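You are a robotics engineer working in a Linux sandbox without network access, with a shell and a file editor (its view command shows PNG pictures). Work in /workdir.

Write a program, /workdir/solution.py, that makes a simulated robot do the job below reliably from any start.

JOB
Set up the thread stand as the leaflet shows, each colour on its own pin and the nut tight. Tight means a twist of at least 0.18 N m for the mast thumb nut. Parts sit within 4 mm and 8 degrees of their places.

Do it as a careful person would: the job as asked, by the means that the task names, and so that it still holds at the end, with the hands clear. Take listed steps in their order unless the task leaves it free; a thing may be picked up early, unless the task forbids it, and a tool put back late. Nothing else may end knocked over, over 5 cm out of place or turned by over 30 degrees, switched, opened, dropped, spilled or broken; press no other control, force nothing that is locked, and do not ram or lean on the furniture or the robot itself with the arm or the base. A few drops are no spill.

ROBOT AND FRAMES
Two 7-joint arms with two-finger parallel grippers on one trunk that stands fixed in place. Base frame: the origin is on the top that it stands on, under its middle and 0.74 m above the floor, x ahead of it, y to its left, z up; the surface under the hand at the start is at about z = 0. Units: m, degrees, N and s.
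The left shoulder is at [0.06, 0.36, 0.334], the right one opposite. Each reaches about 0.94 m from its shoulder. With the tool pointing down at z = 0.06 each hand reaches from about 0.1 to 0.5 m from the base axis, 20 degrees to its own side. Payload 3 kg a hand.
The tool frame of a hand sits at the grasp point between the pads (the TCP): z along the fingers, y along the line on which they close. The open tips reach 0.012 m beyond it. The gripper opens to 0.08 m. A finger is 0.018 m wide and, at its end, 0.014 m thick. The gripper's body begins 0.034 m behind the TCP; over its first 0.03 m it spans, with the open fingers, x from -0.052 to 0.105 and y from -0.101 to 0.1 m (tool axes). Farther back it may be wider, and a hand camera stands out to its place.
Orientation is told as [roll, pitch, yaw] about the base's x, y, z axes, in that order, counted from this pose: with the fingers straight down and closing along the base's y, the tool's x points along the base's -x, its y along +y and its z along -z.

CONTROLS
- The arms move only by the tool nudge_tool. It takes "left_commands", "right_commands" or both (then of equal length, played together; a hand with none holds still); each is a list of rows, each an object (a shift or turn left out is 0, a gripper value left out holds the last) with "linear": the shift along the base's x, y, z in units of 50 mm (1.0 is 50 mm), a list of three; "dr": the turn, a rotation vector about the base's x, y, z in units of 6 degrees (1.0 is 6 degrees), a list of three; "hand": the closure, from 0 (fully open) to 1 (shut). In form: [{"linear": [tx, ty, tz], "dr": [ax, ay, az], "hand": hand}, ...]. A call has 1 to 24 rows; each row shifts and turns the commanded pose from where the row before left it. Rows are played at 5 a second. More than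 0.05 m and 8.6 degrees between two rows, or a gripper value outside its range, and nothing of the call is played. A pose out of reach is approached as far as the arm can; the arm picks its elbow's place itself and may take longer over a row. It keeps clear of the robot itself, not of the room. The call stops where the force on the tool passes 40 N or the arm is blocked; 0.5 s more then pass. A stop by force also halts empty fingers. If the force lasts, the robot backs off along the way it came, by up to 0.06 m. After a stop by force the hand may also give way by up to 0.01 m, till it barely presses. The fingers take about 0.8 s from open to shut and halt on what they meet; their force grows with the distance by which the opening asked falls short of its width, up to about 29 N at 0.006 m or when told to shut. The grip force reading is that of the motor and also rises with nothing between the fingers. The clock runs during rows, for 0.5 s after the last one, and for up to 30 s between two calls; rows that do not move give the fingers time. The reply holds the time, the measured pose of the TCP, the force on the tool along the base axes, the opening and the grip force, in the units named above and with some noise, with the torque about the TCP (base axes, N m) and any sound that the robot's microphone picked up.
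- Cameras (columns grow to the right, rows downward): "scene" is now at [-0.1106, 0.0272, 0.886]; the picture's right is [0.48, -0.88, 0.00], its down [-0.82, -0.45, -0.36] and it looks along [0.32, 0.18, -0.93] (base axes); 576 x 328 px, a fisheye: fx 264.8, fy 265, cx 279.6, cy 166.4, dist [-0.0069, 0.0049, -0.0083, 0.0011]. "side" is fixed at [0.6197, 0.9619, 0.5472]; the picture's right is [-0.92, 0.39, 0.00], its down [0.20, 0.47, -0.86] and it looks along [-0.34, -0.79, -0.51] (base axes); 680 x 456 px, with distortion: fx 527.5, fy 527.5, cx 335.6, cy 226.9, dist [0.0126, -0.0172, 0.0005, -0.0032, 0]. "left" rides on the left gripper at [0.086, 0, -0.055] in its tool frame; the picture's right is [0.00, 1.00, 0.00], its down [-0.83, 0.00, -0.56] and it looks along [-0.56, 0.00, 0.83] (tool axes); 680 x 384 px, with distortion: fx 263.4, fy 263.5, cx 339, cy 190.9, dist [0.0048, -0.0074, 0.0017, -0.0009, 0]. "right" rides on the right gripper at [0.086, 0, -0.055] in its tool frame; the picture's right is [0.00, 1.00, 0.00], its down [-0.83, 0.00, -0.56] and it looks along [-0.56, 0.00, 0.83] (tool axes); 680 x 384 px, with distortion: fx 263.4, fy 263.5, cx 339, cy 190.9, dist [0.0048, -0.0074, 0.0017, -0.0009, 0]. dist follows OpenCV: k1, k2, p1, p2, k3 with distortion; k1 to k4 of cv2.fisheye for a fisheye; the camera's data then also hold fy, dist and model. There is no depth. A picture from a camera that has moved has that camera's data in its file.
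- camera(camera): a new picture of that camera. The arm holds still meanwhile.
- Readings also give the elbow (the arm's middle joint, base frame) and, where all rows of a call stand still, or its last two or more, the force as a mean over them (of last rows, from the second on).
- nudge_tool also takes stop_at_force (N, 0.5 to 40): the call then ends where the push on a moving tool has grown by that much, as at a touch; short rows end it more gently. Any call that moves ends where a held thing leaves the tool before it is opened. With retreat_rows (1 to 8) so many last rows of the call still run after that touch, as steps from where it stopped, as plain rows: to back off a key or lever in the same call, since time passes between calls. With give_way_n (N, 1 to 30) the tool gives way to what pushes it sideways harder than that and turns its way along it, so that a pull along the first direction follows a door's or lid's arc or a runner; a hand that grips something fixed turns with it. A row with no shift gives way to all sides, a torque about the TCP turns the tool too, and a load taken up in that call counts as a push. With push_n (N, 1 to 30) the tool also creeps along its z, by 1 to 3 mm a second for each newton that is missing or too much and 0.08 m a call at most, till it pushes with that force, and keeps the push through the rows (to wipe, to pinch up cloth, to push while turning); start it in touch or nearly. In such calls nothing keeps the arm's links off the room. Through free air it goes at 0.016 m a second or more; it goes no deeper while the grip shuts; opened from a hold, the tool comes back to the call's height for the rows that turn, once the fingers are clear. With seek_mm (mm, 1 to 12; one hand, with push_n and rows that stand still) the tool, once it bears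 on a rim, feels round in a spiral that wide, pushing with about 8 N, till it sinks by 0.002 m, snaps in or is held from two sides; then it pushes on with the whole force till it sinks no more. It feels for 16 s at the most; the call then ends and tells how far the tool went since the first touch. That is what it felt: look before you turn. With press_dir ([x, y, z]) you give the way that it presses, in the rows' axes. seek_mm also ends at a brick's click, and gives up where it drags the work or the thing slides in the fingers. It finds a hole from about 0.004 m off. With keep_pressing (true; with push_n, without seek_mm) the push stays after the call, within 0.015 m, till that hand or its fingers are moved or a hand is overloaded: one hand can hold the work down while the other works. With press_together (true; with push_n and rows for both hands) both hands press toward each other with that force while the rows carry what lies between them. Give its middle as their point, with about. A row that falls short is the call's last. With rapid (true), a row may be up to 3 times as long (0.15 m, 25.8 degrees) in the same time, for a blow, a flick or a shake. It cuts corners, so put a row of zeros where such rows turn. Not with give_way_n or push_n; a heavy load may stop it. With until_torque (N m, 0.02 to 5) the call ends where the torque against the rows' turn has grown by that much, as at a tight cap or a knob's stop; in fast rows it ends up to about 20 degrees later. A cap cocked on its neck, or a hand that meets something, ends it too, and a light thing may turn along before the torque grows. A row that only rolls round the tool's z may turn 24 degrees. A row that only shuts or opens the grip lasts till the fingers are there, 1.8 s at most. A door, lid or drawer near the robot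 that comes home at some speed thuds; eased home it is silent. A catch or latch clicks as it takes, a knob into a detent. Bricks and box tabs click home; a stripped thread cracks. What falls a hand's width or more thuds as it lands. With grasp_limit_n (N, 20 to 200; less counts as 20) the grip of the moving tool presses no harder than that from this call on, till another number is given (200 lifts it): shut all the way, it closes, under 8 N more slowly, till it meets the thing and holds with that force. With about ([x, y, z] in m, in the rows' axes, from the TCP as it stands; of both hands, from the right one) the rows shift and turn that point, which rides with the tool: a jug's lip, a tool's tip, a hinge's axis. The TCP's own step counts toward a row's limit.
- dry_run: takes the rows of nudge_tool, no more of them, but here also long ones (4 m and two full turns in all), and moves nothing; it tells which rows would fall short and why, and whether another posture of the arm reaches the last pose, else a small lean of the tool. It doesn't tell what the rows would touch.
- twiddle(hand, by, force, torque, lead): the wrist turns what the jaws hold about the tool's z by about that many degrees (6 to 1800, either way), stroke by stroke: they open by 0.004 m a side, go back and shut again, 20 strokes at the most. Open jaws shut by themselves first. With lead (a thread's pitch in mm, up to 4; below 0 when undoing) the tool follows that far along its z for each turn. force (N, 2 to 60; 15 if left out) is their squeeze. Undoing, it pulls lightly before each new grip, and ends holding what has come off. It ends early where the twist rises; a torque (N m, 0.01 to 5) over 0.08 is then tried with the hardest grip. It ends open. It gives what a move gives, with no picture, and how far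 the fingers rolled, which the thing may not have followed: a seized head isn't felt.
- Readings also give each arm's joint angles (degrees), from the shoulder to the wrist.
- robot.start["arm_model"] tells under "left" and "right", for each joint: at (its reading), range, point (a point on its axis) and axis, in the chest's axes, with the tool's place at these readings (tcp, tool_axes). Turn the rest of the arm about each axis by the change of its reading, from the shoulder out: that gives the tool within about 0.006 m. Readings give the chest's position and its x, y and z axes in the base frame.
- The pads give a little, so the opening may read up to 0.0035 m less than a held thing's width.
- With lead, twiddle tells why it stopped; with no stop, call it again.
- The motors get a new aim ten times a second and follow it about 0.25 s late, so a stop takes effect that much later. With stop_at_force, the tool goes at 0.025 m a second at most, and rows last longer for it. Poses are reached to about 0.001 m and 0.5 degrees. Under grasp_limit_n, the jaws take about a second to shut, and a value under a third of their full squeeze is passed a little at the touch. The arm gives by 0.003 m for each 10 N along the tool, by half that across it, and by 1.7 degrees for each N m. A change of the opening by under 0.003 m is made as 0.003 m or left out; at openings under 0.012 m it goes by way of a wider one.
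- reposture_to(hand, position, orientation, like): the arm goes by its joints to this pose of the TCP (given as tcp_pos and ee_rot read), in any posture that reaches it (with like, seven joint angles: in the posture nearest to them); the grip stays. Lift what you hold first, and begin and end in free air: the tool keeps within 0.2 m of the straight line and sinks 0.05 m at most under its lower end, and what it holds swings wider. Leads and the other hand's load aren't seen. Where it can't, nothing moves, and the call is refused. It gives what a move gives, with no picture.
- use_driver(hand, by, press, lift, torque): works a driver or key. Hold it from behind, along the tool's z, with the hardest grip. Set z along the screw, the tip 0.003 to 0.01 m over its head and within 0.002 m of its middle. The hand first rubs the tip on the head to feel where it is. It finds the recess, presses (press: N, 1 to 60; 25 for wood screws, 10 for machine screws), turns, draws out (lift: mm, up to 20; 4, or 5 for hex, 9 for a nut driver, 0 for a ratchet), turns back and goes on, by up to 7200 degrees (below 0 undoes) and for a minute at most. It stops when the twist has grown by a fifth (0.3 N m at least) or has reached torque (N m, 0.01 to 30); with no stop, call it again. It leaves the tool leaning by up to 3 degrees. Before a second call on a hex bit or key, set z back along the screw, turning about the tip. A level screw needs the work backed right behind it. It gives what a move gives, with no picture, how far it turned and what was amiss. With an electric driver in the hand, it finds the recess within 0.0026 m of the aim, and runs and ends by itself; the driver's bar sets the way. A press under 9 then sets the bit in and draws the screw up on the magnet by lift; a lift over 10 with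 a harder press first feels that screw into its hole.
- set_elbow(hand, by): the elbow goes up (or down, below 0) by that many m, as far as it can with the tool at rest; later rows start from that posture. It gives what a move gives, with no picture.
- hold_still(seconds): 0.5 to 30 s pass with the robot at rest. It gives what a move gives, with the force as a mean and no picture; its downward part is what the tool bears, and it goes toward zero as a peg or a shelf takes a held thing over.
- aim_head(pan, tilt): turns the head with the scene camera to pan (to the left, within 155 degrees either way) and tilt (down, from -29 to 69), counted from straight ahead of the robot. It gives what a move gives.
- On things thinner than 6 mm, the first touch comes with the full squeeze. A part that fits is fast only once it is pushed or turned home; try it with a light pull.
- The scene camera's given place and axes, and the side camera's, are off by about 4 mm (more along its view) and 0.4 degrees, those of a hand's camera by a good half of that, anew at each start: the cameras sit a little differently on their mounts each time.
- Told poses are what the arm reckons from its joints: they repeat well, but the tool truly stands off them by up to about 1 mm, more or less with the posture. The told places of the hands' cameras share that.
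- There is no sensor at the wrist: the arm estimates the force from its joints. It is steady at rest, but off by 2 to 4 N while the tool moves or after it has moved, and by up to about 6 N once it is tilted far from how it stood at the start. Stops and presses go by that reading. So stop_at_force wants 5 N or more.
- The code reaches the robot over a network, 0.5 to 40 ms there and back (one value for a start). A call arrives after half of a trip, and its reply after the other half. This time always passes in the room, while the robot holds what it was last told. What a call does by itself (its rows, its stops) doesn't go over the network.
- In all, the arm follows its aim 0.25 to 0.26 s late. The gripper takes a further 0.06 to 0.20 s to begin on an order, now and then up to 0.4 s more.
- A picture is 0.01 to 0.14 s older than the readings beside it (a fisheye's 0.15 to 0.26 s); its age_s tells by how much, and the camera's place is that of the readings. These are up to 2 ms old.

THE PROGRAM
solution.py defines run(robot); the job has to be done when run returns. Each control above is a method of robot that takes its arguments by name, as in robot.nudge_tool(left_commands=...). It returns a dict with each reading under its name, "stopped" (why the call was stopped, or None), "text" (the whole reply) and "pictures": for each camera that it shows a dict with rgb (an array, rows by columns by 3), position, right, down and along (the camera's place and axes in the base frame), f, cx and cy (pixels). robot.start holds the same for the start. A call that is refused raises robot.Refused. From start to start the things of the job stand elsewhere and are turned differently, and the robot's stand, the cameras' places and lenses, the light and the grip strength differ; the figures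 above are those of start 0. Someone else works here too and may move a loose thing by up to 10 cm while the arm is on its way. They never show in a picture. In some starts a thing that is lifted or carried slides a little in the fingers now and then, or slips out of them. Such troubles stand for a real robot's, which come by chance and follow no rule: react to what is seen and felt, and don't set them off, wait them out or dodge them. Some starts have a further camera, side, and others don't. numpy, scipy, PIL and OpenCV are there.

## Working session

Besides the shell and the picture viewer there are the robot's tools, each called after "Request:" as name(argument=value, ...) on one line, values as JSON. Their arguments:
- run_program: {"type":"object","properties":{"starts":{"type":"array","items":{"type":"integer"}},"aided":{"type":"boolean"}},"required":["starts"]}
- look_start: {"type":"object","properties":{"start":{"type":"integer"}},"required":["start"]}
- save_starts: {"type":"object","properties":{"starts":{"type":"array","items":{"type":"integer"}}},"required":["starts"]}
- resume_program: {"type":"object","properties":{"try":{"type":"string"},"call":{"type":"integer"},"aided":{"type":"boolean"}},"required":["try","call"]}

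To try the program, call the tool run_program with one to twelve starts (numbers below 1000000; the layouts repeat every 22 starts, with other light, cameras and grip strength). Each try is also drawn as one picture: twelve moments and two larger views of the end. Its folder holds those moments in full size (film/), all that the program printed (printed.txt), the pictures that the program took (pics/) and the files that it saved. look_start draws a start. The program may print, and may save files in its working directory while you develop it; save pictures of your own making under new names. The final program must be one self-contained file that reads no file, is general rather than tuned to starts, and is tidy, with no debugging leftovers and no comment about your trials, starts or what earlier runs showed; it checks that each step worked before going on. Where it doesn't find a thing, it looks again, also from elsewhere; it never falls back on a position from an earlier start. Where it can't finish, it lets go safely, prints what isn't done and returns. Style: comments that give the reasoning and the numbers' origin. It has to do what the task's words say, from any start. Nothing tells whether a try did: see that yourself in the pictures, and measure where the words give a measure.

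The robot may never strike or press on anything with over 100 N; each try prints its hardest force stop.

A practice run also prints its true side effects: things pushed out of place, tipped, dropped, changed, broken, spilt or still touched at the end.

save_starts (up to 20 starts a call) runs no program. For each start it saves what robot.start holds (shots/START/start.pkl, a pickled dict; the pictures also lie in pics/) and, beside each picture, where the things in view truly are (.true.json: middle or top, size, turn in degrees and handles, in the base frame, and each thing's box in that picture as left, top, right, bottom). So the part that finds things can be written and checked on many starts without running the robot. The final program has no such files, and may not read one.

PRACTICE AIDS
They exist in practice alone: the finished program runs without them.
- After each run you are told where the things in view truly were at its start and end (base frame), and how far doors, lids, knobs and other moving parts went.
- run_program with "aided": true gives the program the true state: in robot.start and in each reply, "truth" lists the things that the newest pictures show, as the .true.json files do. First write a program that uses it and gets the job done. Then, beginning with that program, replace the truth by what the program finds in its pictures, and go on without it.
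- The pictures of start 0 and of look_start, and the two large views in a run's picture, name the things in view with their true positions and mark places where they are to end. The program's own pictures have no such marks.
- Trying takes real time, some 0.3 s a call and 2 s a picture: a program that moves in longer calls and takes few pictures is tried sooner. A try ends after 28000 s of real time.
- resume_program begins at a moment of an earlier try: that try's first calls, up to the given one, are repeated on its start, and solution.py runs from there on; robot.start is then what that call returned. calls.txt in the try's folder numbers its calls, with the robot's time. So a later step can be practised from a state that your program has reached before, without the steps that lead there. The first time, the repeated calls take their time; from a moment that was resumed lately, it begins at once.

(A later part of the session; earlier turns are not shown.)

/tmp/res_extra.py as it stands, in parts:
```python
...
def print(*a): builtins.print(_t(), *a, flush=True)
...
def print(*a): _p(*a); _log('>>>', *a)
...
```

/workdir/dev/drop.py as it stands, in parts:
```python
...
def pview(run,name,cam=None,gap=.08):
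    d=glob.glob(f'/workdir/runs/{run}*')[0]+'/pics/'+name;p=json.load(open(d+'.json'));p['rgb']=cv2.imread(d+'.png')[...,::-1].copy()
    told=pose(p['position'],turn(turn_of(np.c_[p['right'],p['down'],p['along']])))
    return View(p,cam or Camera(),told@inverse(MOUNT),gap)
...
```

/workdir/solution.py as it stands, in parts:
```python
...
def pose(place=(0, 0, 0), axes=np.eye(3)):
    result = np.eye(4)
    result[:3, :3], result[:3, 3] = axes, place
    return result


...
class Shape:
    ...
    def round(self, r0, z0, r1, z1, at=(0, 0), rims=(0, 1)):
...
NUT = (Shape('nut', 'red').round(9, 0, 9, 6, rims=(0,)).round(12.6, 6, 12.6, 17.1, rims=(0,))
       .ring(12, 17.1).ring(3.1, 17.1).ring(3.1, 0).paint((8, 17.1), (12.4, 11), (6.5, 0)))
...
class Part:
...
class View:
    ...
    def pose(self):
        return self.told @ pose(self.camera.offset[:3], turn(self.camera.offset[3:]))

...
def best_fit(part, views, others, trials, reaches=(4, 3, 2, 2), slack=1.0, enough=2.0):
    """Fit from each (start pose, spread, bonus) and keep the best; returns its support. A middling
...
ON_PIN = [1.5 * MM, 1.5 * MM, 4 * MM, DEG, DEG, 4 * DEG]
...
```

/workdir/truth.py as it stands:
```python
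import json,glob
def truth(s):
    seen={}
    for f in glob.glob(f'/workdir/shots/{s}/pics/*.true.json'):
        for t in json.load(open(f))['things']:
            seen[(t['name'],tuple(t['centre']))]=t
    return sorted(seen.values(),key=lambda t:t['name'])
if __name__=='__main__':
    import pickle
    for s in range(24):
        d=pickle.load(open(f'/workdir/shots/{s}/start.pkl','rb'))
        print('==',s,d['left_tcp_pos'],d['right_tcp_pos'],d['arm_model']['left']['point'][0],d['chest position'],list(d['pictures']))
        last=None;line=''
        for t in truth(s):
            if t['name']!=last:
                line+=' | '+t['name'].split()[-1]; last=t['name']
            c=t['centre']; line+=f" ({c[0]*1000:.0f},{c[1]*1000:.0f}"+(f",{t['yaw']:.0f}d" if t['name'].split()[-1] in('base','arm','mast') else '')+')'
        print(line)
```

Request:
run_program(starts=[267,256,276,277,278,279,280,281,282,283,284,285])

```text
start 267: the program ran to its end; ended at 1477 s after 680 calls; force stops 0; side effects: none; picture: runs/058_start267/film.png
truly, at the start (base frame, m): thread stand base middle [0.355, -0.05, 0.045], turned -90.0 degrees; cone pad middle [0.253, -0.212, 0.013], turned -90.0 degrees; cone holder middle [0.42, -0.21, 0.033], turned -90.0 degrees; overlock cone middle [0.376, 0.242, 0.067], turned 177.0 degrees; cone pad middle [0.22, -0.299, 0.013], turned 140.0 degrees; cone holder middle [0.426, -0.331, 0.033], turned -109.0 degrees; overlock cone middle [0.263, 0.218, 0.067], turned -90.0 degrees; cone pad middle [0.212, -0.398, 0.012], turned 111.0 degrees; cone holder middle [0.437, -0.403, 0.033], turned 147.0 degrees; overlock cone middle [0.117, 0.118, 0.059], turned 107.0 degrees; cone pad middle [0.34, -0.212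, 0.013], turned -90.0 degrees; cone holder middle [0.485, -0.26, 0.033], turned -90.0 degrees; overlock cone middle [0.45, 0.109, 0.067], turned 61.0 degrees; square mast middle [0.483, -0.345, 0.118], turned -90.0 degrees; thread guide arm middle [0.32, 0.31, 0.018], turned 0.0 degrees; thread guide arm middle [0.32, 0.36, 0.018], turned 0.0 degrees
truly, at the end (base frame, m): thread stand base middle [0.355, -0.05, 0.045], turned -90.0 degrees; cone pad middle [0.297, -0.107, 0.019], turned -80.0 degrees; cone holder middle [0.297, 0.007, 0.049], turned -51.0 degrees; overlock cone middle [0.414, 0.008, 0.083], turned 157.0 degrees; cone pad middle [0.413, 0.008, 0.019], turned 102.0 degrees; cone holder middle [0.413, 0.008, 0.049], turned -9.0 degrees; overlock cone middle [0.413, -0.108, 0.083], turned -90.0 degrees; cone pad middle [0.413, -0.108, 0.019], turned 30.0 degrees; cone holder middle [0.412, -0.108, 0.049], turned 127.0 degrees; overlock cone middle [0.298, 0.007, 0.083], turned 46.0 degrees; cone pad middle [0.297, 0.008, 0.019], turned -60.0 degrees; cone holder middle [0.297, -0.108, 0.049], turned -60.0 degrees; overlock cone middle [0.297, -0.108, 0.083], turned -39.0 degrees; square mast middle [0.355, -0.05, 0.124], turned -47.0 degrees; thread guide arm middle [0.355, -0.05, 0.193], turned -47.0 degrees; thread guide arm middle [0.355, -0.05, 0.217], turned 43.0 degrees
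The thread stand is set up, and its nut is tight.

start 256: the program ran to its end; ended at 1408 s after 662 calls; force stops 0; side effects: none; picture: runs/058_start256/film.png
truly, at the start (base frame, m): thread stand base middle [0.376, -0.155, 0.045], turned -91.0 degrees; cone pad middle [0.253, -0.312, 0.013], turned -90.0 degrees; cone holder middle [0.471, -0.311, 0.033], turned 78.0 degrees; overlock cone middle [0.391, 0.009, 0.067], turned -156.0 degrees; cone pad middle [0.282, -0.416, 0.013], turned 65.0 degrees; cone holder middle [0.415, -0.39, 0.033], turned -90.0 degrees; overlock cone middle [0.24, 0.143, 0.067], turned 150.0 degrees; cone pad middle [0.146, -0.515, 0.005], turned -138.0 degrees; cone holder middle [0.41, -0.458, 0.033], turned -165.0 degrees; overlock cone middle [0.169, 0.016, 0.059], turned 89.0 degrees; cone pad middle [0.34, -0.312, 0.013], turned -90.0 degrees; cone holder middle [0.485, -0.392, 0.033], turned 138.0 degrees; overlock cone middle [0.435, 0.121, 0.067], turned -6.0 degrees; square mast middle [0.483, -0.445, 0.118], turned -90.0 degrees; thread guide arm middle [0.32, 0.21, 0.018], turned 0.0 degrees; thread guide arm middle [0.32, 0.26, 0.018], turned 0.0 degrees
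truly, at the end (base frame, m): thread stand base middle [0.376, -0.155, 0.045], turned -91.0 degrees; cone pad middle [0.435, -0.099, 0.019], turned -162.0 degrees; cone holder middle [0.317, -0.212, 0.049], turned 38.0 degrees; overlock cone middle [0.434, -0.098, 0.083], turned -117.0 degrees; cone pad middle [0.317, -0.212, 0.019], turned 102.0 degrees; cone holder middle [0.319, -0.097, 0.049], turned -111.0 degrees; overlock cone middle [0.432, -0.214, 0.083], turned 169.0 degrees; cone pad middle [0.433, -0.214, 0.019], turned 0.0 degrees; cone holder middle [0.435, -0.099, 0.049], turned -137.0 degrees; overlock cone middle [0.318, -0.095, 0.083], turned -142.0 degrees; cone pad middle [0.319, -0.096, 0.019], turned -52.0 degrees; cone holder middle [0.433, -0.215, 0.049], turned 157.0 degrees; overlock cone middle [0.316, -0.212, 0.083], turned -107.0 degrees; square mast middle [0.376, -0.155, 0.124], turned -48.0 degrees; thread guide arm middle [0.376, -0.155, 0.193], turned -48.0 degrees; thread guide arm middle [0.376, -0.155, 0.217], turned 37.0 degrees
Once more: the right arm is kept from going there.
The thread stand is set up, and its nut is tight.

start 276: the program ran to its end; ended at 1423 s after 658 calls; force stops 0; side effects: none; picture: runs/058_start276/film.png
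truly, at the start (base frame, m): thread stand base middle [0.366, 0.058, 0.045], turned -91.0 degrees; cone pad middle [0.213, -0.109, 0.013], turned -102.0 degrees; cone holder middle [0.42, -0.11, 0.033], turned -90.0 degrees; overlock cone middle [0.446, 0.348, 0.067], turned -12.0 degrees; cone pad middle [0.282, -0.288, 0.013], turned -178.0 degrees; cone holder middle [0.403, -0.198, 0.033], turned -146.0 degrees; overlock cone middle [0.25, 0.362, 0.067], turned 14.0 degrees; cone pad middle [0.139, -0.245, 0.005], turned 94.0 degrees; cone holder middle [0.415, -0.285, 0.033], turned -90.0 degrees; overlock cone middle [0.172, 0.266, 0.063], turned 55.0 degrees; cone pad middle [0.34, -0.112, 0.013], turned -90.0 degrees; cone holder middle [0.495, -0.119, 0.033], turned 13.0 degrees; overlock cone middle [0.445, 0.256, 0.067], turned -10.0 degrees; square mast middle [0.483, -0.245, 0.118], turned -90.0 degrees; thread guide arm middle [0.317, 0.429, 0.018], turned -3.0 degrees; thread guide arm middle [0.319, 0.479, 0.018], turned -3.0 degrees
truly, at the end (base frame, m): thread stand base middle [0.366, 0.058, 0.045], turned -91.0 degrees; cone pad middle [0.307, 0.001, 0.019], turned -64.0 degrees; cone holder middle [0.307, 0.002, 0.049], turned -70.0 degrees; overlock cone middle [0.424, 0.117, 0.083], turned -33.0 degrees; cone pad middle [0.424, 0.116, 0.019], turned -128.0 degrees; cone holder middle [0.309, 0.118, 0.049], turned -107.0 degrees; overlock cone middle [0.424, -0.001, 0.083], turned -25.0 degrees; cone pad middle [0.424, -0.001, 0.019], turned 163.0 degrees; cone holder middle [0.423, 0.0, 0.049], turned -40.0 degrees; overlock cone middle [0.308, 0.117, 0.083], turned -166.0 degrees; cone pad middle [0.308, 0.117, 0.019], turned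 -67.0 degrees; cone holder middle [0.425, 0.116, 0.049], turned 41.0 degrees; overlock cone middle [0.307, 0.001, 0.083], turned -110.0 degrees; square mast middle [0.366, 0.058, 0.124], turned -44.0 degrees; thread guide arm middle [0.366, 0.058, 0.217], turned -134.0 degrees; thread guide arm middle [0.366, 0.058, 0.193], turned -44.0 degrees
Once more: the cone has slipped out of the fingers.
Once more: things have changed round a nut.
The thread stand is set up, and its nut is tight.

start 277: the program ran to its end; ended at 1591 s after 775 calls; force stops 0; side effects: none; picture: runs/058_start277/film.png
truly, at the start (base frame, m): thread stand base middle [0.355, 0.05, 0.045], turned -90.0 degrees; cone pad middle [0.253, -0.112, 0.013], turned -90.0 degrees; cone holder middle [0.42, -0.11, 0.033], turned -90.0 degrees; overlock cone middle [0.47, 0.209, 0.067], turned 143.0 degrees; cone pad middle [0.305, -0.197, 0.013], turned -29.0 degrees; cone holder middle [0.394, -0.211, 0.033], turned -14.0 degrees; overlock cone middle [0.263, 0.318, 0.067], turned -90.0 degrees; cone pad middle [0.153, -0.245, 0.005], turned 72.0 degrees; cone holder middle [0.444, -0.303, 0.033], turned -169.0 degrees; overlock cone middle [0.306, 0.212, 0.067], turned 108.0 degrees; cone pad middle [0.34, -0.112, 0.013], turned -90.0 degrees; cone holder middle [0.494, -0.131, 0.033], turned -139.0 degrees; overlock cone middle [0.431, 0.336, 0.067], turned 172.0 degrees; square mast middle [0.483, -0.245, 0.118], turned -90.0 degrees; thread guide arm middle [0.32, 0.41, 0.018], turned 0.0 degrees; thread guide arm middle [0.32, 0.46, 0.018], turned 0.0 degrees
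truly, at the end (base frame, m): thread stand base middle [0.354, 0.05, 0.045], turned -90.0 degrees; cone pad middle [0.296, -0.008, 0.019], turned -81.0 degrees; cone holder middle [0.297, 0.108, 0.049], turned -61.0 degrees; overlock cone middle [0.413, 0.108, 0.083], turned -157.0 degrees; cone pad middle [0.412, 0.108, 0.019], turned -32.0 degrees; cone holder middle [0.296, -0.008, 0.049], turned 16.0 degrees; overlock cone middle [0.413, -0.009, 0.083], turned -150.0 degrees; cone holder middle [0.412, -0.009, 0.049], turned -109.0 degrees; overlock cone middle [0.297, 0.109, 0.083], turned 107.0 degrees; cone pad middle [0.296, 0.108, 0.019], turned -50.0 degrees; cone holder middle [0.412, 0.107, 0.049], turned -109.0 degrees; overlock cone middle [0.296, -0.008, 0.083], turned 112.0 degrees; square mast middle [0.354, 0.05, 0.124], turned 134.0 degrees; thread guide arm middle [0.354, 0.05, 0.217], turned -137.0 degrees; thread guide arm middle [0.354, 0.05, 0.193], turned -47.0 degrees; arm spacer middle [0.354, 0.049, 0.205], turned -36.0 degrees
Once more: the mast has slipped out of the fingers.
Once more: things have changed round a mast.
The mast has met the rim of its seat.
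The mast has met the rim of its seat.
The mast has met the rim of its seat.
The mast has met the rim of its seat.
The mast has met the rim of its seat.
The mast has met the rim of its seat.
The mast has met the rim of its seat.
Once more: the mast does not go on.
The mast has met the rim of its seat.
The mast has met the rim of its seat.
The thread stand is set up, and its nut is tight.

start 278: the program ran to its end; ended at 1388 s after 654 calls; force stops 0; side effects: none; picture: runs/058_start278/film.png
truly, at the start (base frame, m): thread stand base middle [0.376, -0.155, 0.045], turned -91.0 degrees; cone pad middle [0.253, -0.312, 0.013], turned -90.0 degrees; cone holder middle [0.471, -0.311, 0.033], turned 78.0 degrees; overlock cone middle [0.391, 0.009, 0.067], turned -156.0 degrees; cone pad middle [0.282, -0.416, 0.013], turned 65.0 degrees; cone holder middle [0.415, -0.39, 0.033], turned -90.0 degrees; overlock cone middle [0.24, 0.143, 0.067], turned 150.0 degrees; cone pad middle [0.146, -0.515, 0.005], turned -138.0 degrees; cone holder middle [0.41, -0.458, 0.033], turned -165.0 degrees; overlock cone middle [0.169, 0.016, 0.059], turned 89.0 degrees; cone pad middle [0.34, -0.312, 0.013], turned -90.0 degrees; cone holder middle [0.485, -0.392, 0.033], turned 138.0 degrees; overlock cone middle [0.435, 0.121, 0.067], turned -6.0 degrees; square mast middle [0.483, -0.445, 0.118], turned -90.0 degrees; thread guide arm middle [0.32, 0.21, 0.018], turned 0.0 degrees; thread guide arm middle [0.32, 0.26, 0.018], turned 0.0 degrees
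truly, at the end (base frame, m): thread stand base middle [0.376, -0.155, 0.045], turned -91.0 degrees; cone pad middle [0.435, -0.099, 0.019], turned -162.0 degrees; cone holder middle [0.316, -0.212, 0.049], turned 38.0 degrees; overlock cone middle [0.435, -0.098, 0.083], turned -118.0 degrees; cone pad middle [0.316, -0.212, 0.019], turned 102.0 degrees; cone holder middle [0.319, -0.095, 0.049], turned -111.0 degrees; overlock cone middle [0.433, -0.215, 0.083], turned 168.0 degrees; cone pad middle [0.433, -0.213, 0.019], turned -38.0 degrees; cone holder middle [0.436, -0.098, 0.049], turned -116.0 degrees; overlock cone middle [0.319, -0.095, 0.083], turned -152.0 degrees; cone pad middle [0.319, -0.096, 0.019], turned -52.0 degrees; cone holder middle [0.433, -0.214, 0.049], turned 157.0 degrees; overlock cone middle [0.316, -0.212, 0.083], turned -108.0 degrees; square mast middle [0.376, -0.155, 0.124], turned -47.0 degrees; thread guide arm middle [0.376, -0.155, 0.193], turned -47.0 degrees; thread guide arm middle [0.375, -0.155, 0.217], turned 43.0 degrees
The thread stand is set up, and its nut is tight.

start 279: the program ran to its end; ended at 1349 s after 641 calls; force stops 0; side effects: none; picture: runs/058_start279/film.png
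truly, at the start (base frame, m): thread stand base middle [0.355, 0.15, 0.045], turned -90.0 degrees; cone pad middle [0.151, -0.012, 0.005], turned -124.0 degrees; cone holder middle [0.42, -0.01, 0.033], turned -90.0 degrees; overlock cone middle [0.408, 0.31, 0.067], turned 153.0 degrees; cone pad middle [0.253, -0.1, 0.013], turned -90.0 degrees; cone holder middle [0.397, -0.115, 0.033], turned 11.0 degrees; overlock cone middle [0.231, 0.424, 0.067], turned -79.0 degrees; cone pad middle [0.146, -0.162, 0.005], turned -136.0 degrees; cone holder middle [0.415, -0.185, 0.033], turned -90.0 degrees; overlock cone middle [0.304, 0.324, 0.067], turned 93.0 degrees; cone pad middle [0.34, -0.012, 0.013], turned -90.0 degrees; cone holder middle [0.498, -0.048, 0.033], turned 16.0 degrees; overlock cone middle [0.424, 0.423, 0.067], turned -85.0 degrees; square mast middle [0.483, -0.145, 0.118], turned -90.0 degrees; thread guide arm middle [0.32, 0.51, 0.018], turned 0.0 degrees; thread guide arm middle [0.32, 0.56, 0.018], turned 0.0 degrees
truly, at the end (base frame, m): thread stand base middle [0.355, 0.15, 0.045], turned -90.0 degrees; cone pad middle [0.297, 0.092, 0.019], turned -139.0 degrees; cone holder middle [0.298, 0.093, 0.049], turned -70.0 degrees; overlock cone middle [0.412, 0.208, 0.083], turned 113.0 degrees; cone pad middle [0.413, 0.208, 0.019], turned -59.0 degrees; cone holder middle [0.297, 0.208, 0.049], turned 41.0 degrees; overlock cone middle [0.413, 0.091, 0.083], turned -180.0 degrees; cone pad middle [0.413, 0.092, 0.019], turned -98.0 degrees; cone holder middle [0.413, 0.092, 0.049], turned -70.0 degrees; overlock cone middle [0.298, 0.208, 0.083], turned -46.0 degrees; cone pad middle [0.297, 0.208, 0.019], turned -72.0 degrees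; cone holder middle [0.414, 0.208, 0.049], turned 46.0 degrees; overlock cone middle [0.296, 0.092, 0.083], turned 155.0 degrees; square mast middle [0.355, 0.15, 0.124], turned -44.0 degrees; thread guide arm middle [0.355, 0.15, 0.217], turned 44.0 degrees; thread guide arm middle [0.355, 0.15, 0.193], turned -45.0 degrees
The thread stand is set up, and its nut is tight.

start 280: the program ran to its end; ended at 1407 s after 662 calls; force stops 0; side effects: none; picture: runs/058_start280/film.png
truly, at the start (base frame, m): thread stand base middle [0.355, -0.15, 0.045], turned -90.0 degrees; cone pad middle [0.253, -0.312, 0.013], turned -90.0 degrees; cone holder middle [0.42, -0.31, 0.033], turned -90.0 degrees; overlock cone middle [0.42, 0.018, 0.067], turned 124.0 degrees; cone pad middle [0.253, -0.4, 0.013], turned -90.0 degrees; cone holder middle [0.386, -0.418, 0.033], turned -111.0 degrees; overlock cone middle [0.28, 0.099, 0.067], turned -1.0 degrees; cone pad middle [0.169, -0.501, 0.005], turned 64.0 degrees; cone holder middle [0.478, -0.505, 0.033], turned -166.0 degrees; overlock cone middle [0.107, 0.021, 0.059], turned -81.0 degrees; cone pad middle [0.335, -0.304, 0.013], turned -49.0 degrees; cone holder middle [0.49, -0.371, 0.033], turned 157.0 degrees; overlock cone middle [0.449, 0.135, 0.067], turned -61.0 degrees; square mast middle [0.483, -0.445, 0.118], turned -90.0 degrees; thread guide arm middle [0.32, 0.21, 0.018], turned 0.0 degrees; thread guide arm middle [0.32, 0.26, 0.018], turned 0.0 degrees
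truly, at the end (base frame, m): thread stand base middle [0.355, -0.15, 0.045], turned -90.0 degrees; cone pad middle [0.413, -0.092, 0.019], turned -122.0 degrees; cone holder middle [0.297, -0.092, 0.049], turned -61.0 degrees; overlock cone middle [0.413, -0.092, 0.083], turned -177.0 degrees; cone pad middle [0.297, -0.208, 0.019], turned -50.0 degrees; cone holder middle [0.413, -0.092, 0.049], turned -80.0 degrees; overlock cone middle [0.413, -0.207, 0.083], turned -21.0 degrees; cone pad middle [0.414, -0.208, 0.019], turned 121.0 degrees; cone holder middle [0.413, -0.209, 0.049], turned -107.0 degrees; overlock cone middle [0.296, -0.092, 0.083], turned 59.0 degrees; cone pad middle [0.297, -0.092, 0.019], turned -39.0 degrees; cone holder middle [0.298, -0.208, 0.049], turned 37.0 degrees; overlock cone middle [0.297, -0.209, 0.083], turned -174.0 degrees; square mast middle [0.355, -0.15, 0.124], turned -47.0 degrees; thread guide arm middle [0.356, -0.15, 0.193], turned -47.0 degrees; thread guide arm middle [0.355, -0.15, 0.217], turned 43.0 degrees
Once more: the holder has slipped out of the fingers.
A picture is left out: the right arm finds no way there
The thread stand is set up, and its nut is tight.

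start 281: the program ran to its end; ended at 1470 s after 665 calls; force stops 0; side effects: none; picture: runs/058_start281/film.png
truly, at the start (base frame, m): thread stand base middle [0.347, 0.051, 0.045], turned -86.0 degrees; cone pad middle [0.253, -0.112, 0.013], turned -90.0 degrees; cone holder middle [0.42, -0.11, 0.033], turned -90.0 degrees; overlock cone middle [0.36, 0.234, 0.067], turned -90.0 degrees; cone pad middle [0.291, -0.255, 0.013], turned 9.0 degrees; cone holder middle [0.375, -0.203, 0.033], turned 169.0 degrees; overlock cone middle [0.245, 0.345, 0.067], turned -6.0 degrees; cone pad middle [0.166, -0.248, 0.005], turned -168.0 degrees; cone holder middle [0.415, -0.285, 0.033], turned -90.0 degrees; overlock cone middle [0.234, 0.237, 0.067], turned 146.0 degrees; cone pad middle [0.34, -0.112, 0.013], turned -90.0 degrees; cone holder middle [0.485, -0.16, 0.033], turned -90.0 degrees; overlock cone middle [0.405, 0.323, 0.067], turned 3.0 degrees; square mast middle [0.483, -0.245, 0.118], turned -90.0 degrees; thread guide arm middle [0.323, 0.421, 0.018], turned 0.0 degrees; thread guide arm middle [0.323, 0.471, 0.018], turned 0.0 degrees
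truly, at the end (base frame, m): thread stand base middle [0.347, 0.051, 0.045], turned -86.0 degrees; cone pad middle [0.292, -0.011, 0.019], turned -76.0 degrees; cone holder middle [0.292, -0.01, 0.049], turned -66.0 degrees; overlock cone middle [0.401, 0.113, 0.083], turned -103.0 degrees; cone pad middle [0.401, 0.113, 0.019], turned 56.0 degrees; cone holder middle [0.285, 0.105, 0.049], turned -157.0 degrees; overlock cone middle [0.409, -0.004, 0.083], turned -71.0 degrees; cone pad middle [0.408, -0.003, 0.019], turned -92.0 degrees; cone holder middle [0.408, -0.003, 0.049], turned -36.0 degrees; overlock cone middle [0.283, 0.105, 0.083], turned 49.0 degrees; cone pad middle [0.285, 0.104, 0.019], turned -69.0 degrees; cone holder middle [0.401, 0.113, 0.049], turned -56.0 degrees; overlock cone middle [0.292, -0.01, 0.083], turned -122.0 degrees; square mast middle [0.347, 0.051, 0.124], turned -41.0 degrees; thread guide arm middle [0.347, 0.051, 0.217], turned -134.0 degrees; thread guide arm middle [0.347, 0.051, 0.193], turned -45.0 degrees
Once more: things have changed round a nut.
Once more: things have changed round a nut.
Once more: things have changed round a nut.
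The thread stand is set up, and its nut is tight.

start 282: the program ran to its end; ended at 1563 s after 705 calls; force stops 0; side effects: none; picture: runs/058_start282/film.png
truly, at the start (base frame, m): thread stand base middle [0.29, -0.046, 0.045], turned -92.0 degrees; cone pad middle [0.108, -0.205, 0.005], turned 56.0 degrees; cone holder middle [0.358, -0.2, 0.033], turned 5.0 degrees; overlock cone middle [0.391, 0.139, 0.067], turned 166.0 degrees; cone pad middle [0.209, -0.217, 0.013], turned -70.0 degrees; cone holder middle [0.377, -0.294, 0.033], turned -30.0 degrees; overlock cone middle [0.108, 0.222, 0.059], turned 152.0 degrees; cone pad middle [0.185, -0.384, 0.013], turned -144.0 degrees; cone holder middle [0.332, -0.398, 0.033], turned 33.0 degrees; overlock cone middle [0.087, 0.118, 0.059], turned -94.0 degrees; cone pad middle [0.29, -0.212, 0.013], turned -90.0 degrees; cone holder middle [0.44, -0.4, 0.033], turned 126.0 degrees; overlock cone middle [0.322, 0.245, 0.067], turned 173.0 degrees; square mast middle [0.433, -0.345, 0.118], turned -90.0 degrees; thread guide arm middle [0.27, 0.31, 0.018], turned 0.0 degrees; thread guide arm middle [0.27, 0.36, 0.018], turned 0.0 degrees
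truly, at the end (base frame, m): thread stand base middle [0.29, -0.046, 0.045], turned -92.0 degrees; cone pad middle [0.351, 0.01, 0.019], turned 107.0 degrees; cone holder middle [0.235, 0.015, 0.049], turned 53.0 degrees; overlock cone middle [0.351, 0.01, 0.083], turned 124.0 degrees; cone pad middle [0.229, -0.101, 0.019], turned -64.0 degrees; cone holder middle [0.23, -0.102, 0.049], turned -42.0 degrees; overlock cone middle [0.345, -0.105, 0.083], turned -171.0 degrees; cone pad middle [0.346, -0.107, 0.019], turned -175.0 degrees; cone holder middle [0.35, 0.009, 0.049], turned -179.0 degrees; overlock cone middle [0.234, 0.014, 0.083], turned -27.0 degrees; cone pad middle [0.234, 0.014, 0.019], turned -83.0 degrees; cone holder middle [0.346, -0.107, 0.049], turned -167.0 degrees; overlock cone middle [0.229, -0.102, 0.083], turned 120.0 degrees; square mast middle [0.29, -0.046, 0.124], turned -47.0 degrees; thread guide arm middle [0.29, -0.046, 0.193], turned -51.0 degrees; thread guide arm middle [0.29, -0.046, 0.217], turned -140.0 degrees
Once more: the right arm finds no way there.
Once more: the right arm finds no way there.
Once more: the right arm finds no way there.
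The thread stand is set up, and its nut is tight.

start 283: the program ran to its end; ended at 1343 s after 624 calls; force stops 0; side effects: none; picture: runs/058_start283/film.png
truly, at the start (base frame, m): thread stand base middle [0.355, 0.0, 0.045], turned -90.0 degrees; cone pad middle [0.253, -0.162, 0.013], turned -90.0 degrees; cone holder middle [0.42, -0.16, 0.033], turned -90.0 degrees; overlock cone middle [0.391, 0.155, 0.067], turned 32.0 degrees; cone pad middle [0.214, -0.239, 0.013], turned -166.0 degrees; cone holder middle [0.391, -0.241, 0.033], turned -87.0 degrees; overlock cone middle [0.263, 0.268, 0.067], turned -90.0 degrees; cone pad middle [0.225, -0.366, 0.013], turned -104.0 degrees; cone holder middle [0.439, -0.348, 0.033], turned -61.0 degrees; overlock cone middle [0.134, 0.191, 0.059], turned 117.0 degrees; cone pad middle [0.34, -0.162, 0.013], turned -90.0 degrees; cone holder middle [0.496, -0.2, 0.033], turned -38.0 degrees; overlock cone middle [0.439, 0.294, 0.067], turned -34.0 degrees; square mast middle [0.483, -0.295, 0.118], turned -90.0 degrees; thread guide arm middle [0.32, 0.36, 0.018], turned 0.0 degrees; thread guide arm middle [0.32, 0.41, 0.018], turned 0.0 degrees
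truly, at the end (base frame, m): thread stand base middle [0.355, 0.0, 0.045], turned -90.0 degrees; cone pad middle [0.297, -0.058, 0.019], turned -80.0 degrees; cone holder middle [0.297, 0.058, 0.049], turned -64.0 degrees; overlock cone middle [0.413, 0.058, 0.083], turned 23.0 degrees; cone pad middle [0.412, 0.058, 0.019], turned 132.0 degrees; cone holder middle [0.297, -0.057, 0.049], turned -57.0 degrees; overlock cone middle [0.413, -0.058, 0.083], turned -130.0 degrees; cone pad middle [0.413, -0.057, 0.019], turned -110.0 degrees; cone holder middle [0.413, -0.058, 0.049], turned -61.0 degrees; overlock cone middle [0.296, 0.058, 0.083], turned -76.0 degrees; cone pad middle [0.297, 0.058, 0.019], turned -60.0 degrees; cone holder middle [0.414, 0.059, 0.049], turned 2.0 degrees; overlock cone middle [0.297, -0.058, 0.083], turned -155.0 degrees; square mast middle [0.355, 0.0, 0.124], turned -46.0 degrees; thread guide arm middle [0.355, 0.0, 0.217], turned 43.0 degrees; thread guide arm middle [0.356, 0.0, 0.193], turned 133.0 degrees
Once more: things have changed round a pad.
Once more: things have changed round a holder.
The thread stand is set up, and its nut is tight.

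start 284: the program ran to its end; ended at 1318 s after 628 calls; force stops 0; side effects: none; picture: runs/058_start284/film.png
truly, at the start (base frame, m): thread stand base middle [0.343, 0.148, 0.045], turned -91.0 degrees; cone pad middle [0.217, -0.014, 0.013], turned 45.0 degrees; cone holder middle [0.376, -0.015, 0.033], turned -179.0 degrees; overlock cone middle [0.456, 0.373, 0.067], turned 150.0 degrees; cone pad middle [0.253, -0.1, 0.013], turned -90.0 degrees; cone holder middle [0.424, -0.074, 0.033], turned 1.0 degrees; overlock cone middle [0.232, 0.422, 0.067], turned 163.0 degrees; cone pad middle [0.137, -0.227, 0.005], turned -42.0 degrees; cone holder middle [0.437, -0.2, 0.033], turned 7.0 degrees; overlock cone middle [0.258, 0.336, 0.067], turned -95.0 degrees; cone pad middle [0.343, -0.177, 0.013], turned 178.0 degrees; cone holder middle [0.485, -0.06, 0.033], turned -90.0 degrees; overlock cone middle [0.354, 0.44, 0.067], turned -64.0 degrees; square mast middle [0.483, -0.145, 0.118], turned -90.0 degrees; thread guide arm middle [0.33, 0.519, 0.018], turned -5.0 degrees; thread guide arm middle [0.334, 0.569, 0.018], turned -5.0 degrees
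truly, at the end (base frame, m): thread stand base middle [0.343, 0.148, 0.045], turned -91.0 degrees; cone pad middle [0.287, 0.207, 0.019], turned 44.0 degrees; cone holder middle [0.285, 0.091, 0.049], turned -159.0 degrees; overlock cone middle [0.402, 0.206, 0.083], turned 99.0 degrees; cone pad middle [0.403, 0.205, 0.019], turned -82.0 degrees; cone holder middle [0.402, 0.206, 0.049], turned 20.0 degrees; overlock cone middle [0.4, 0.09, 0.083], turned 62.0 degrees; cone pad middle [0.4, 0.089, 0.019], turned -111.0 degrees; cone holder middle [0.4, 0.09, 0.049], turned 47.0 degrees; overlock cone middle [0.285, 0.206, 0.083], turned 114.0 degrees; cone pad middle [0.283, 0.092, 0.019], turned -156.0 degrees; cone holder middle [0.286, 0.208, 0.049], turned -45.0 degrees; overlock cone middle [0.283, 0.092, 0.083], turned -159.0 degrees; square mast middle [0.343, 0.148, 0.124], turned -45.0 degrees; thread guide arm middle [0.343, 0.149, 0.217], turned 44.0 degrees; thread guide arm middle [0.343, 0.149, 0.193], turned -46.0 degrees
The thread stand is set up, and its nut is tight.

start 285: the program ran to its end; ended at 1585 s after 769 calls; force stops 0; side effects: none; picture: runs/058_start285/film.png
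truly, at the start (base frame, m): thread stand base middle [0.355, -0.045, 0.045], turned -89.0 degrees; cone pad middle [0.253, -0.212, 0.013], turned -90.0 degrees; cone holder middle [0.465, -0.229, 0.033], turned 170.0 degrees; overlock cone middle [0.376, 0.118, 0.067], turned -1.0 degrees; cone pad middle [0.256, -0.288, 0.013], turned -92.0 degrees; cone holder middle [0.415, -0.29, 0.033], turned -90.0 degrees; overlock cone middle [0.263, 0.218, 0.067], turned -90.0 degrees; cone pad middle [0.202, -0.379, 0.011], turned -80.0 degrees; cone holder middle [0.473, -0.393, 0.033], turned 172.0 degrees; overlock cone middle [0.117, 0.19, 0.059], turned -140.0 degrees; cone pad middle [0.34, -0.212, 0.013], turned -90.0 degrees; cone holder middle [0.302, -0.437, 0.03], turned -178.0 degrees; overlock cone middle [0.426, 0.208, 0.067], turned -180.0 degrees; square mast middle [0.483, -0.345, 0.118], turned -90.0 degrees; thread guide arm middle [0.32, 0.31, 0.018], turned 0.0 degrees; thread guide arm middle [0.32, 0.36, 0.018], turned 0.0 degrees
truly, at the end (base frame, m): thread stand base middle [0.355, -0.045, 0.045], turned -89.0 degrees; cone pad middle [0.298, -0.104, 0.019], turned -79.0 degrees; cone holder middle [0.299, -0.104, 0.049], turned -158.0 degrees; overlock cone middle [0.413, 0.014, 0.083], turned -10.0 degrees; cone pad middle [0.412, 0.014, 0.019], turned -16.0 degrees; cone holder middle [0.296, 0.011, 0.049], turned -68.0 degrees; overlock cone middle [0.415, -0.101, 0.083], turned -38.0 degrees; cone pad middle [0.414, -0.102, 0.019], turned -118.0 degrees; cone holder middle [0.411, 0.014, 0.049], turned -127.0 degrees; overlock cone middle [0.296, 0.011, 0.083], turned -9.0 degrees; cone pad middle [0.296, 0.012, 0.019], turned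 -60.0 degrees; cone holder middle [0.415, -0.102, 0.049], turned -67.0 degrees; overlock cone middle [0.298, -0.105, 0.083], turned 71.0 degrees; square mast middle [0.355, -0.045, 0.124], turned -43.0 degrees; thread guide arm middle [0.355, -0.045, 0.193], turned -43.0 degrees; thread guide arm middle [0.355, -0.045, 0.217], turned 47.0 degrees
The pad for khaki has met the rim of its seat.
The pad for khaki has met the rim of its seat.
The pad for khaki has met the rim of its seat.
The pad for khaki has met the rim of its seat.
The pad for khaki has met the rim of its seat.
The pad for khaki has met the rim of its seat.
The pad for khaki has met the rim of its seat.
Once more: the pad for khaki does not go on.
The holder for khaki has met the rim of its seat.
The holder for khaki has met the rim of its seat.
The holder for khaki has met the rim of its seat.
Once more: the holder for khaki does not come to rest over its seat.
The holder for khaki has met the rim of its seat.
The thread stand is set up, and its nut is tight.
```

```bash
cd /workdir/dev; export OMP_NUM_THREADS=1 PYTHONPATH=$PYTHONPATH:.; timeout 100 python3 - <<'EOF'
from drop import *
bases={267:(.355,-.05),256:(.376,-.155),276:(.366,.058),277:(.354,.05),278:(.376,-.155),279:(.355,.15),280:(.355,-.15),281:(.347,.051),282:(.29,-.046),283:(.355,0),284:(.343,.148),285:(.355,-.045)}
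tiles=[]
for n,b in bases.items():
    R=f'058_start{n}'
    f=[f.split('/')[-1][:-5] for f in sorted(glob.glob(f'/workdir/runs/{R}/pics/*t.json'),key=lambda p:int(p.split('/')[-1].split('_')[0]))][-1]
    v=pview(R,f,gap=.05);p=Part(NUT,None)
    best_fit(p,[v],[],[(pose([*b,.22+h]),ON_PIN,0) for h in (0,.003,.006,.01)],(8,6,4,3,2),1.5)
    print(n,f,'nut off its place (mm)',((p.pose[:3,3]-[*b,.22])*1e3).round(1),'support',round(float(p.score),2))
    im=cv2.imread(f'/workdir/runs/{R}/pics/{f}.png')[:,150:530].copy();cv2.putText(im,str(n),(4,22),0,.8,(0,255,255),2);tiles.append(im)
cv2.imwrite('/tmp/ends.png',np.vstack([np.hstack(tiles[i:i+4]) for i in (0,4,8)]))
EOF
cd /workdir; cmp solution.py dev/solution_058.py && echo same; wc -l solution.py; grep -n -i -E "open\(|imwrite|pickle|truth|debug|TODO|start [0-9]|layout|\.load\(" solution.py
```

```text
267 736_right nut off its place (mm) [ 0.4 -2.  -0.4] support 0.86
256 717_right nut off its place (mm) [-0.8  0.6 -2.9] support 0.76
276 711_left nut off its place (mm) [ 0.8  1.8 -0.2] support 0.72
277 830_left nut off its place (mm) [ 0.5  1.  -0.5] support 0.86
278 709_right nut off its place (mm) [-1.5  0.7  0. ] support 0.72
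279 694_left nut off its place (mm) [-0.1  1.3  0.1] support 0.84
280 716_right nut off its place (mm) [-1.3  0.3  2.2] support 0.86
281 719_right nut off its place (mm) [-1.6  0.7 -0.6] support 0.78
282 761_right nut off its place (mm) [-0.3  0.3 -1.2] support 0.85
283 678_left nut off its place (mm) [-0.9  1.  -0.3] support 0.85
284 681_left nut off its place (mm) [ 1.  -1.7  3.4] support 0.77
285 827_right nut off its place (mm) [-1.1 -1.1 -0.3] support 0.73
same
2224 solution.py
```

View /tmp/ends.png

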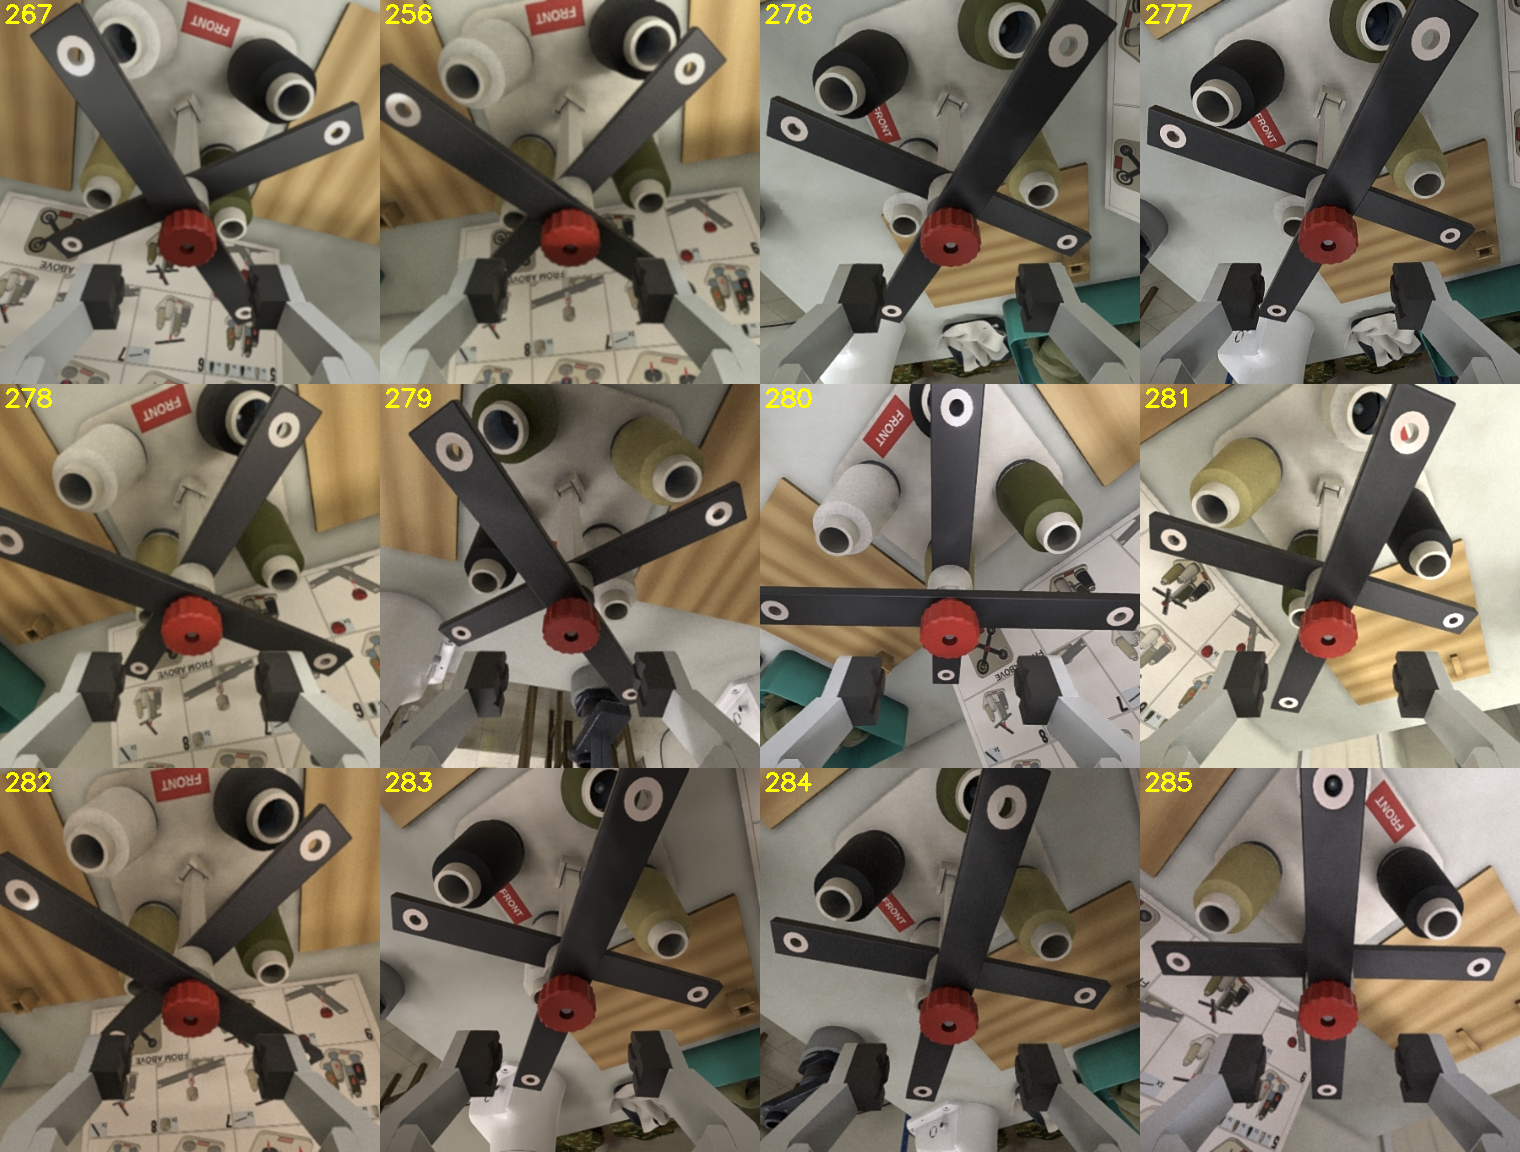

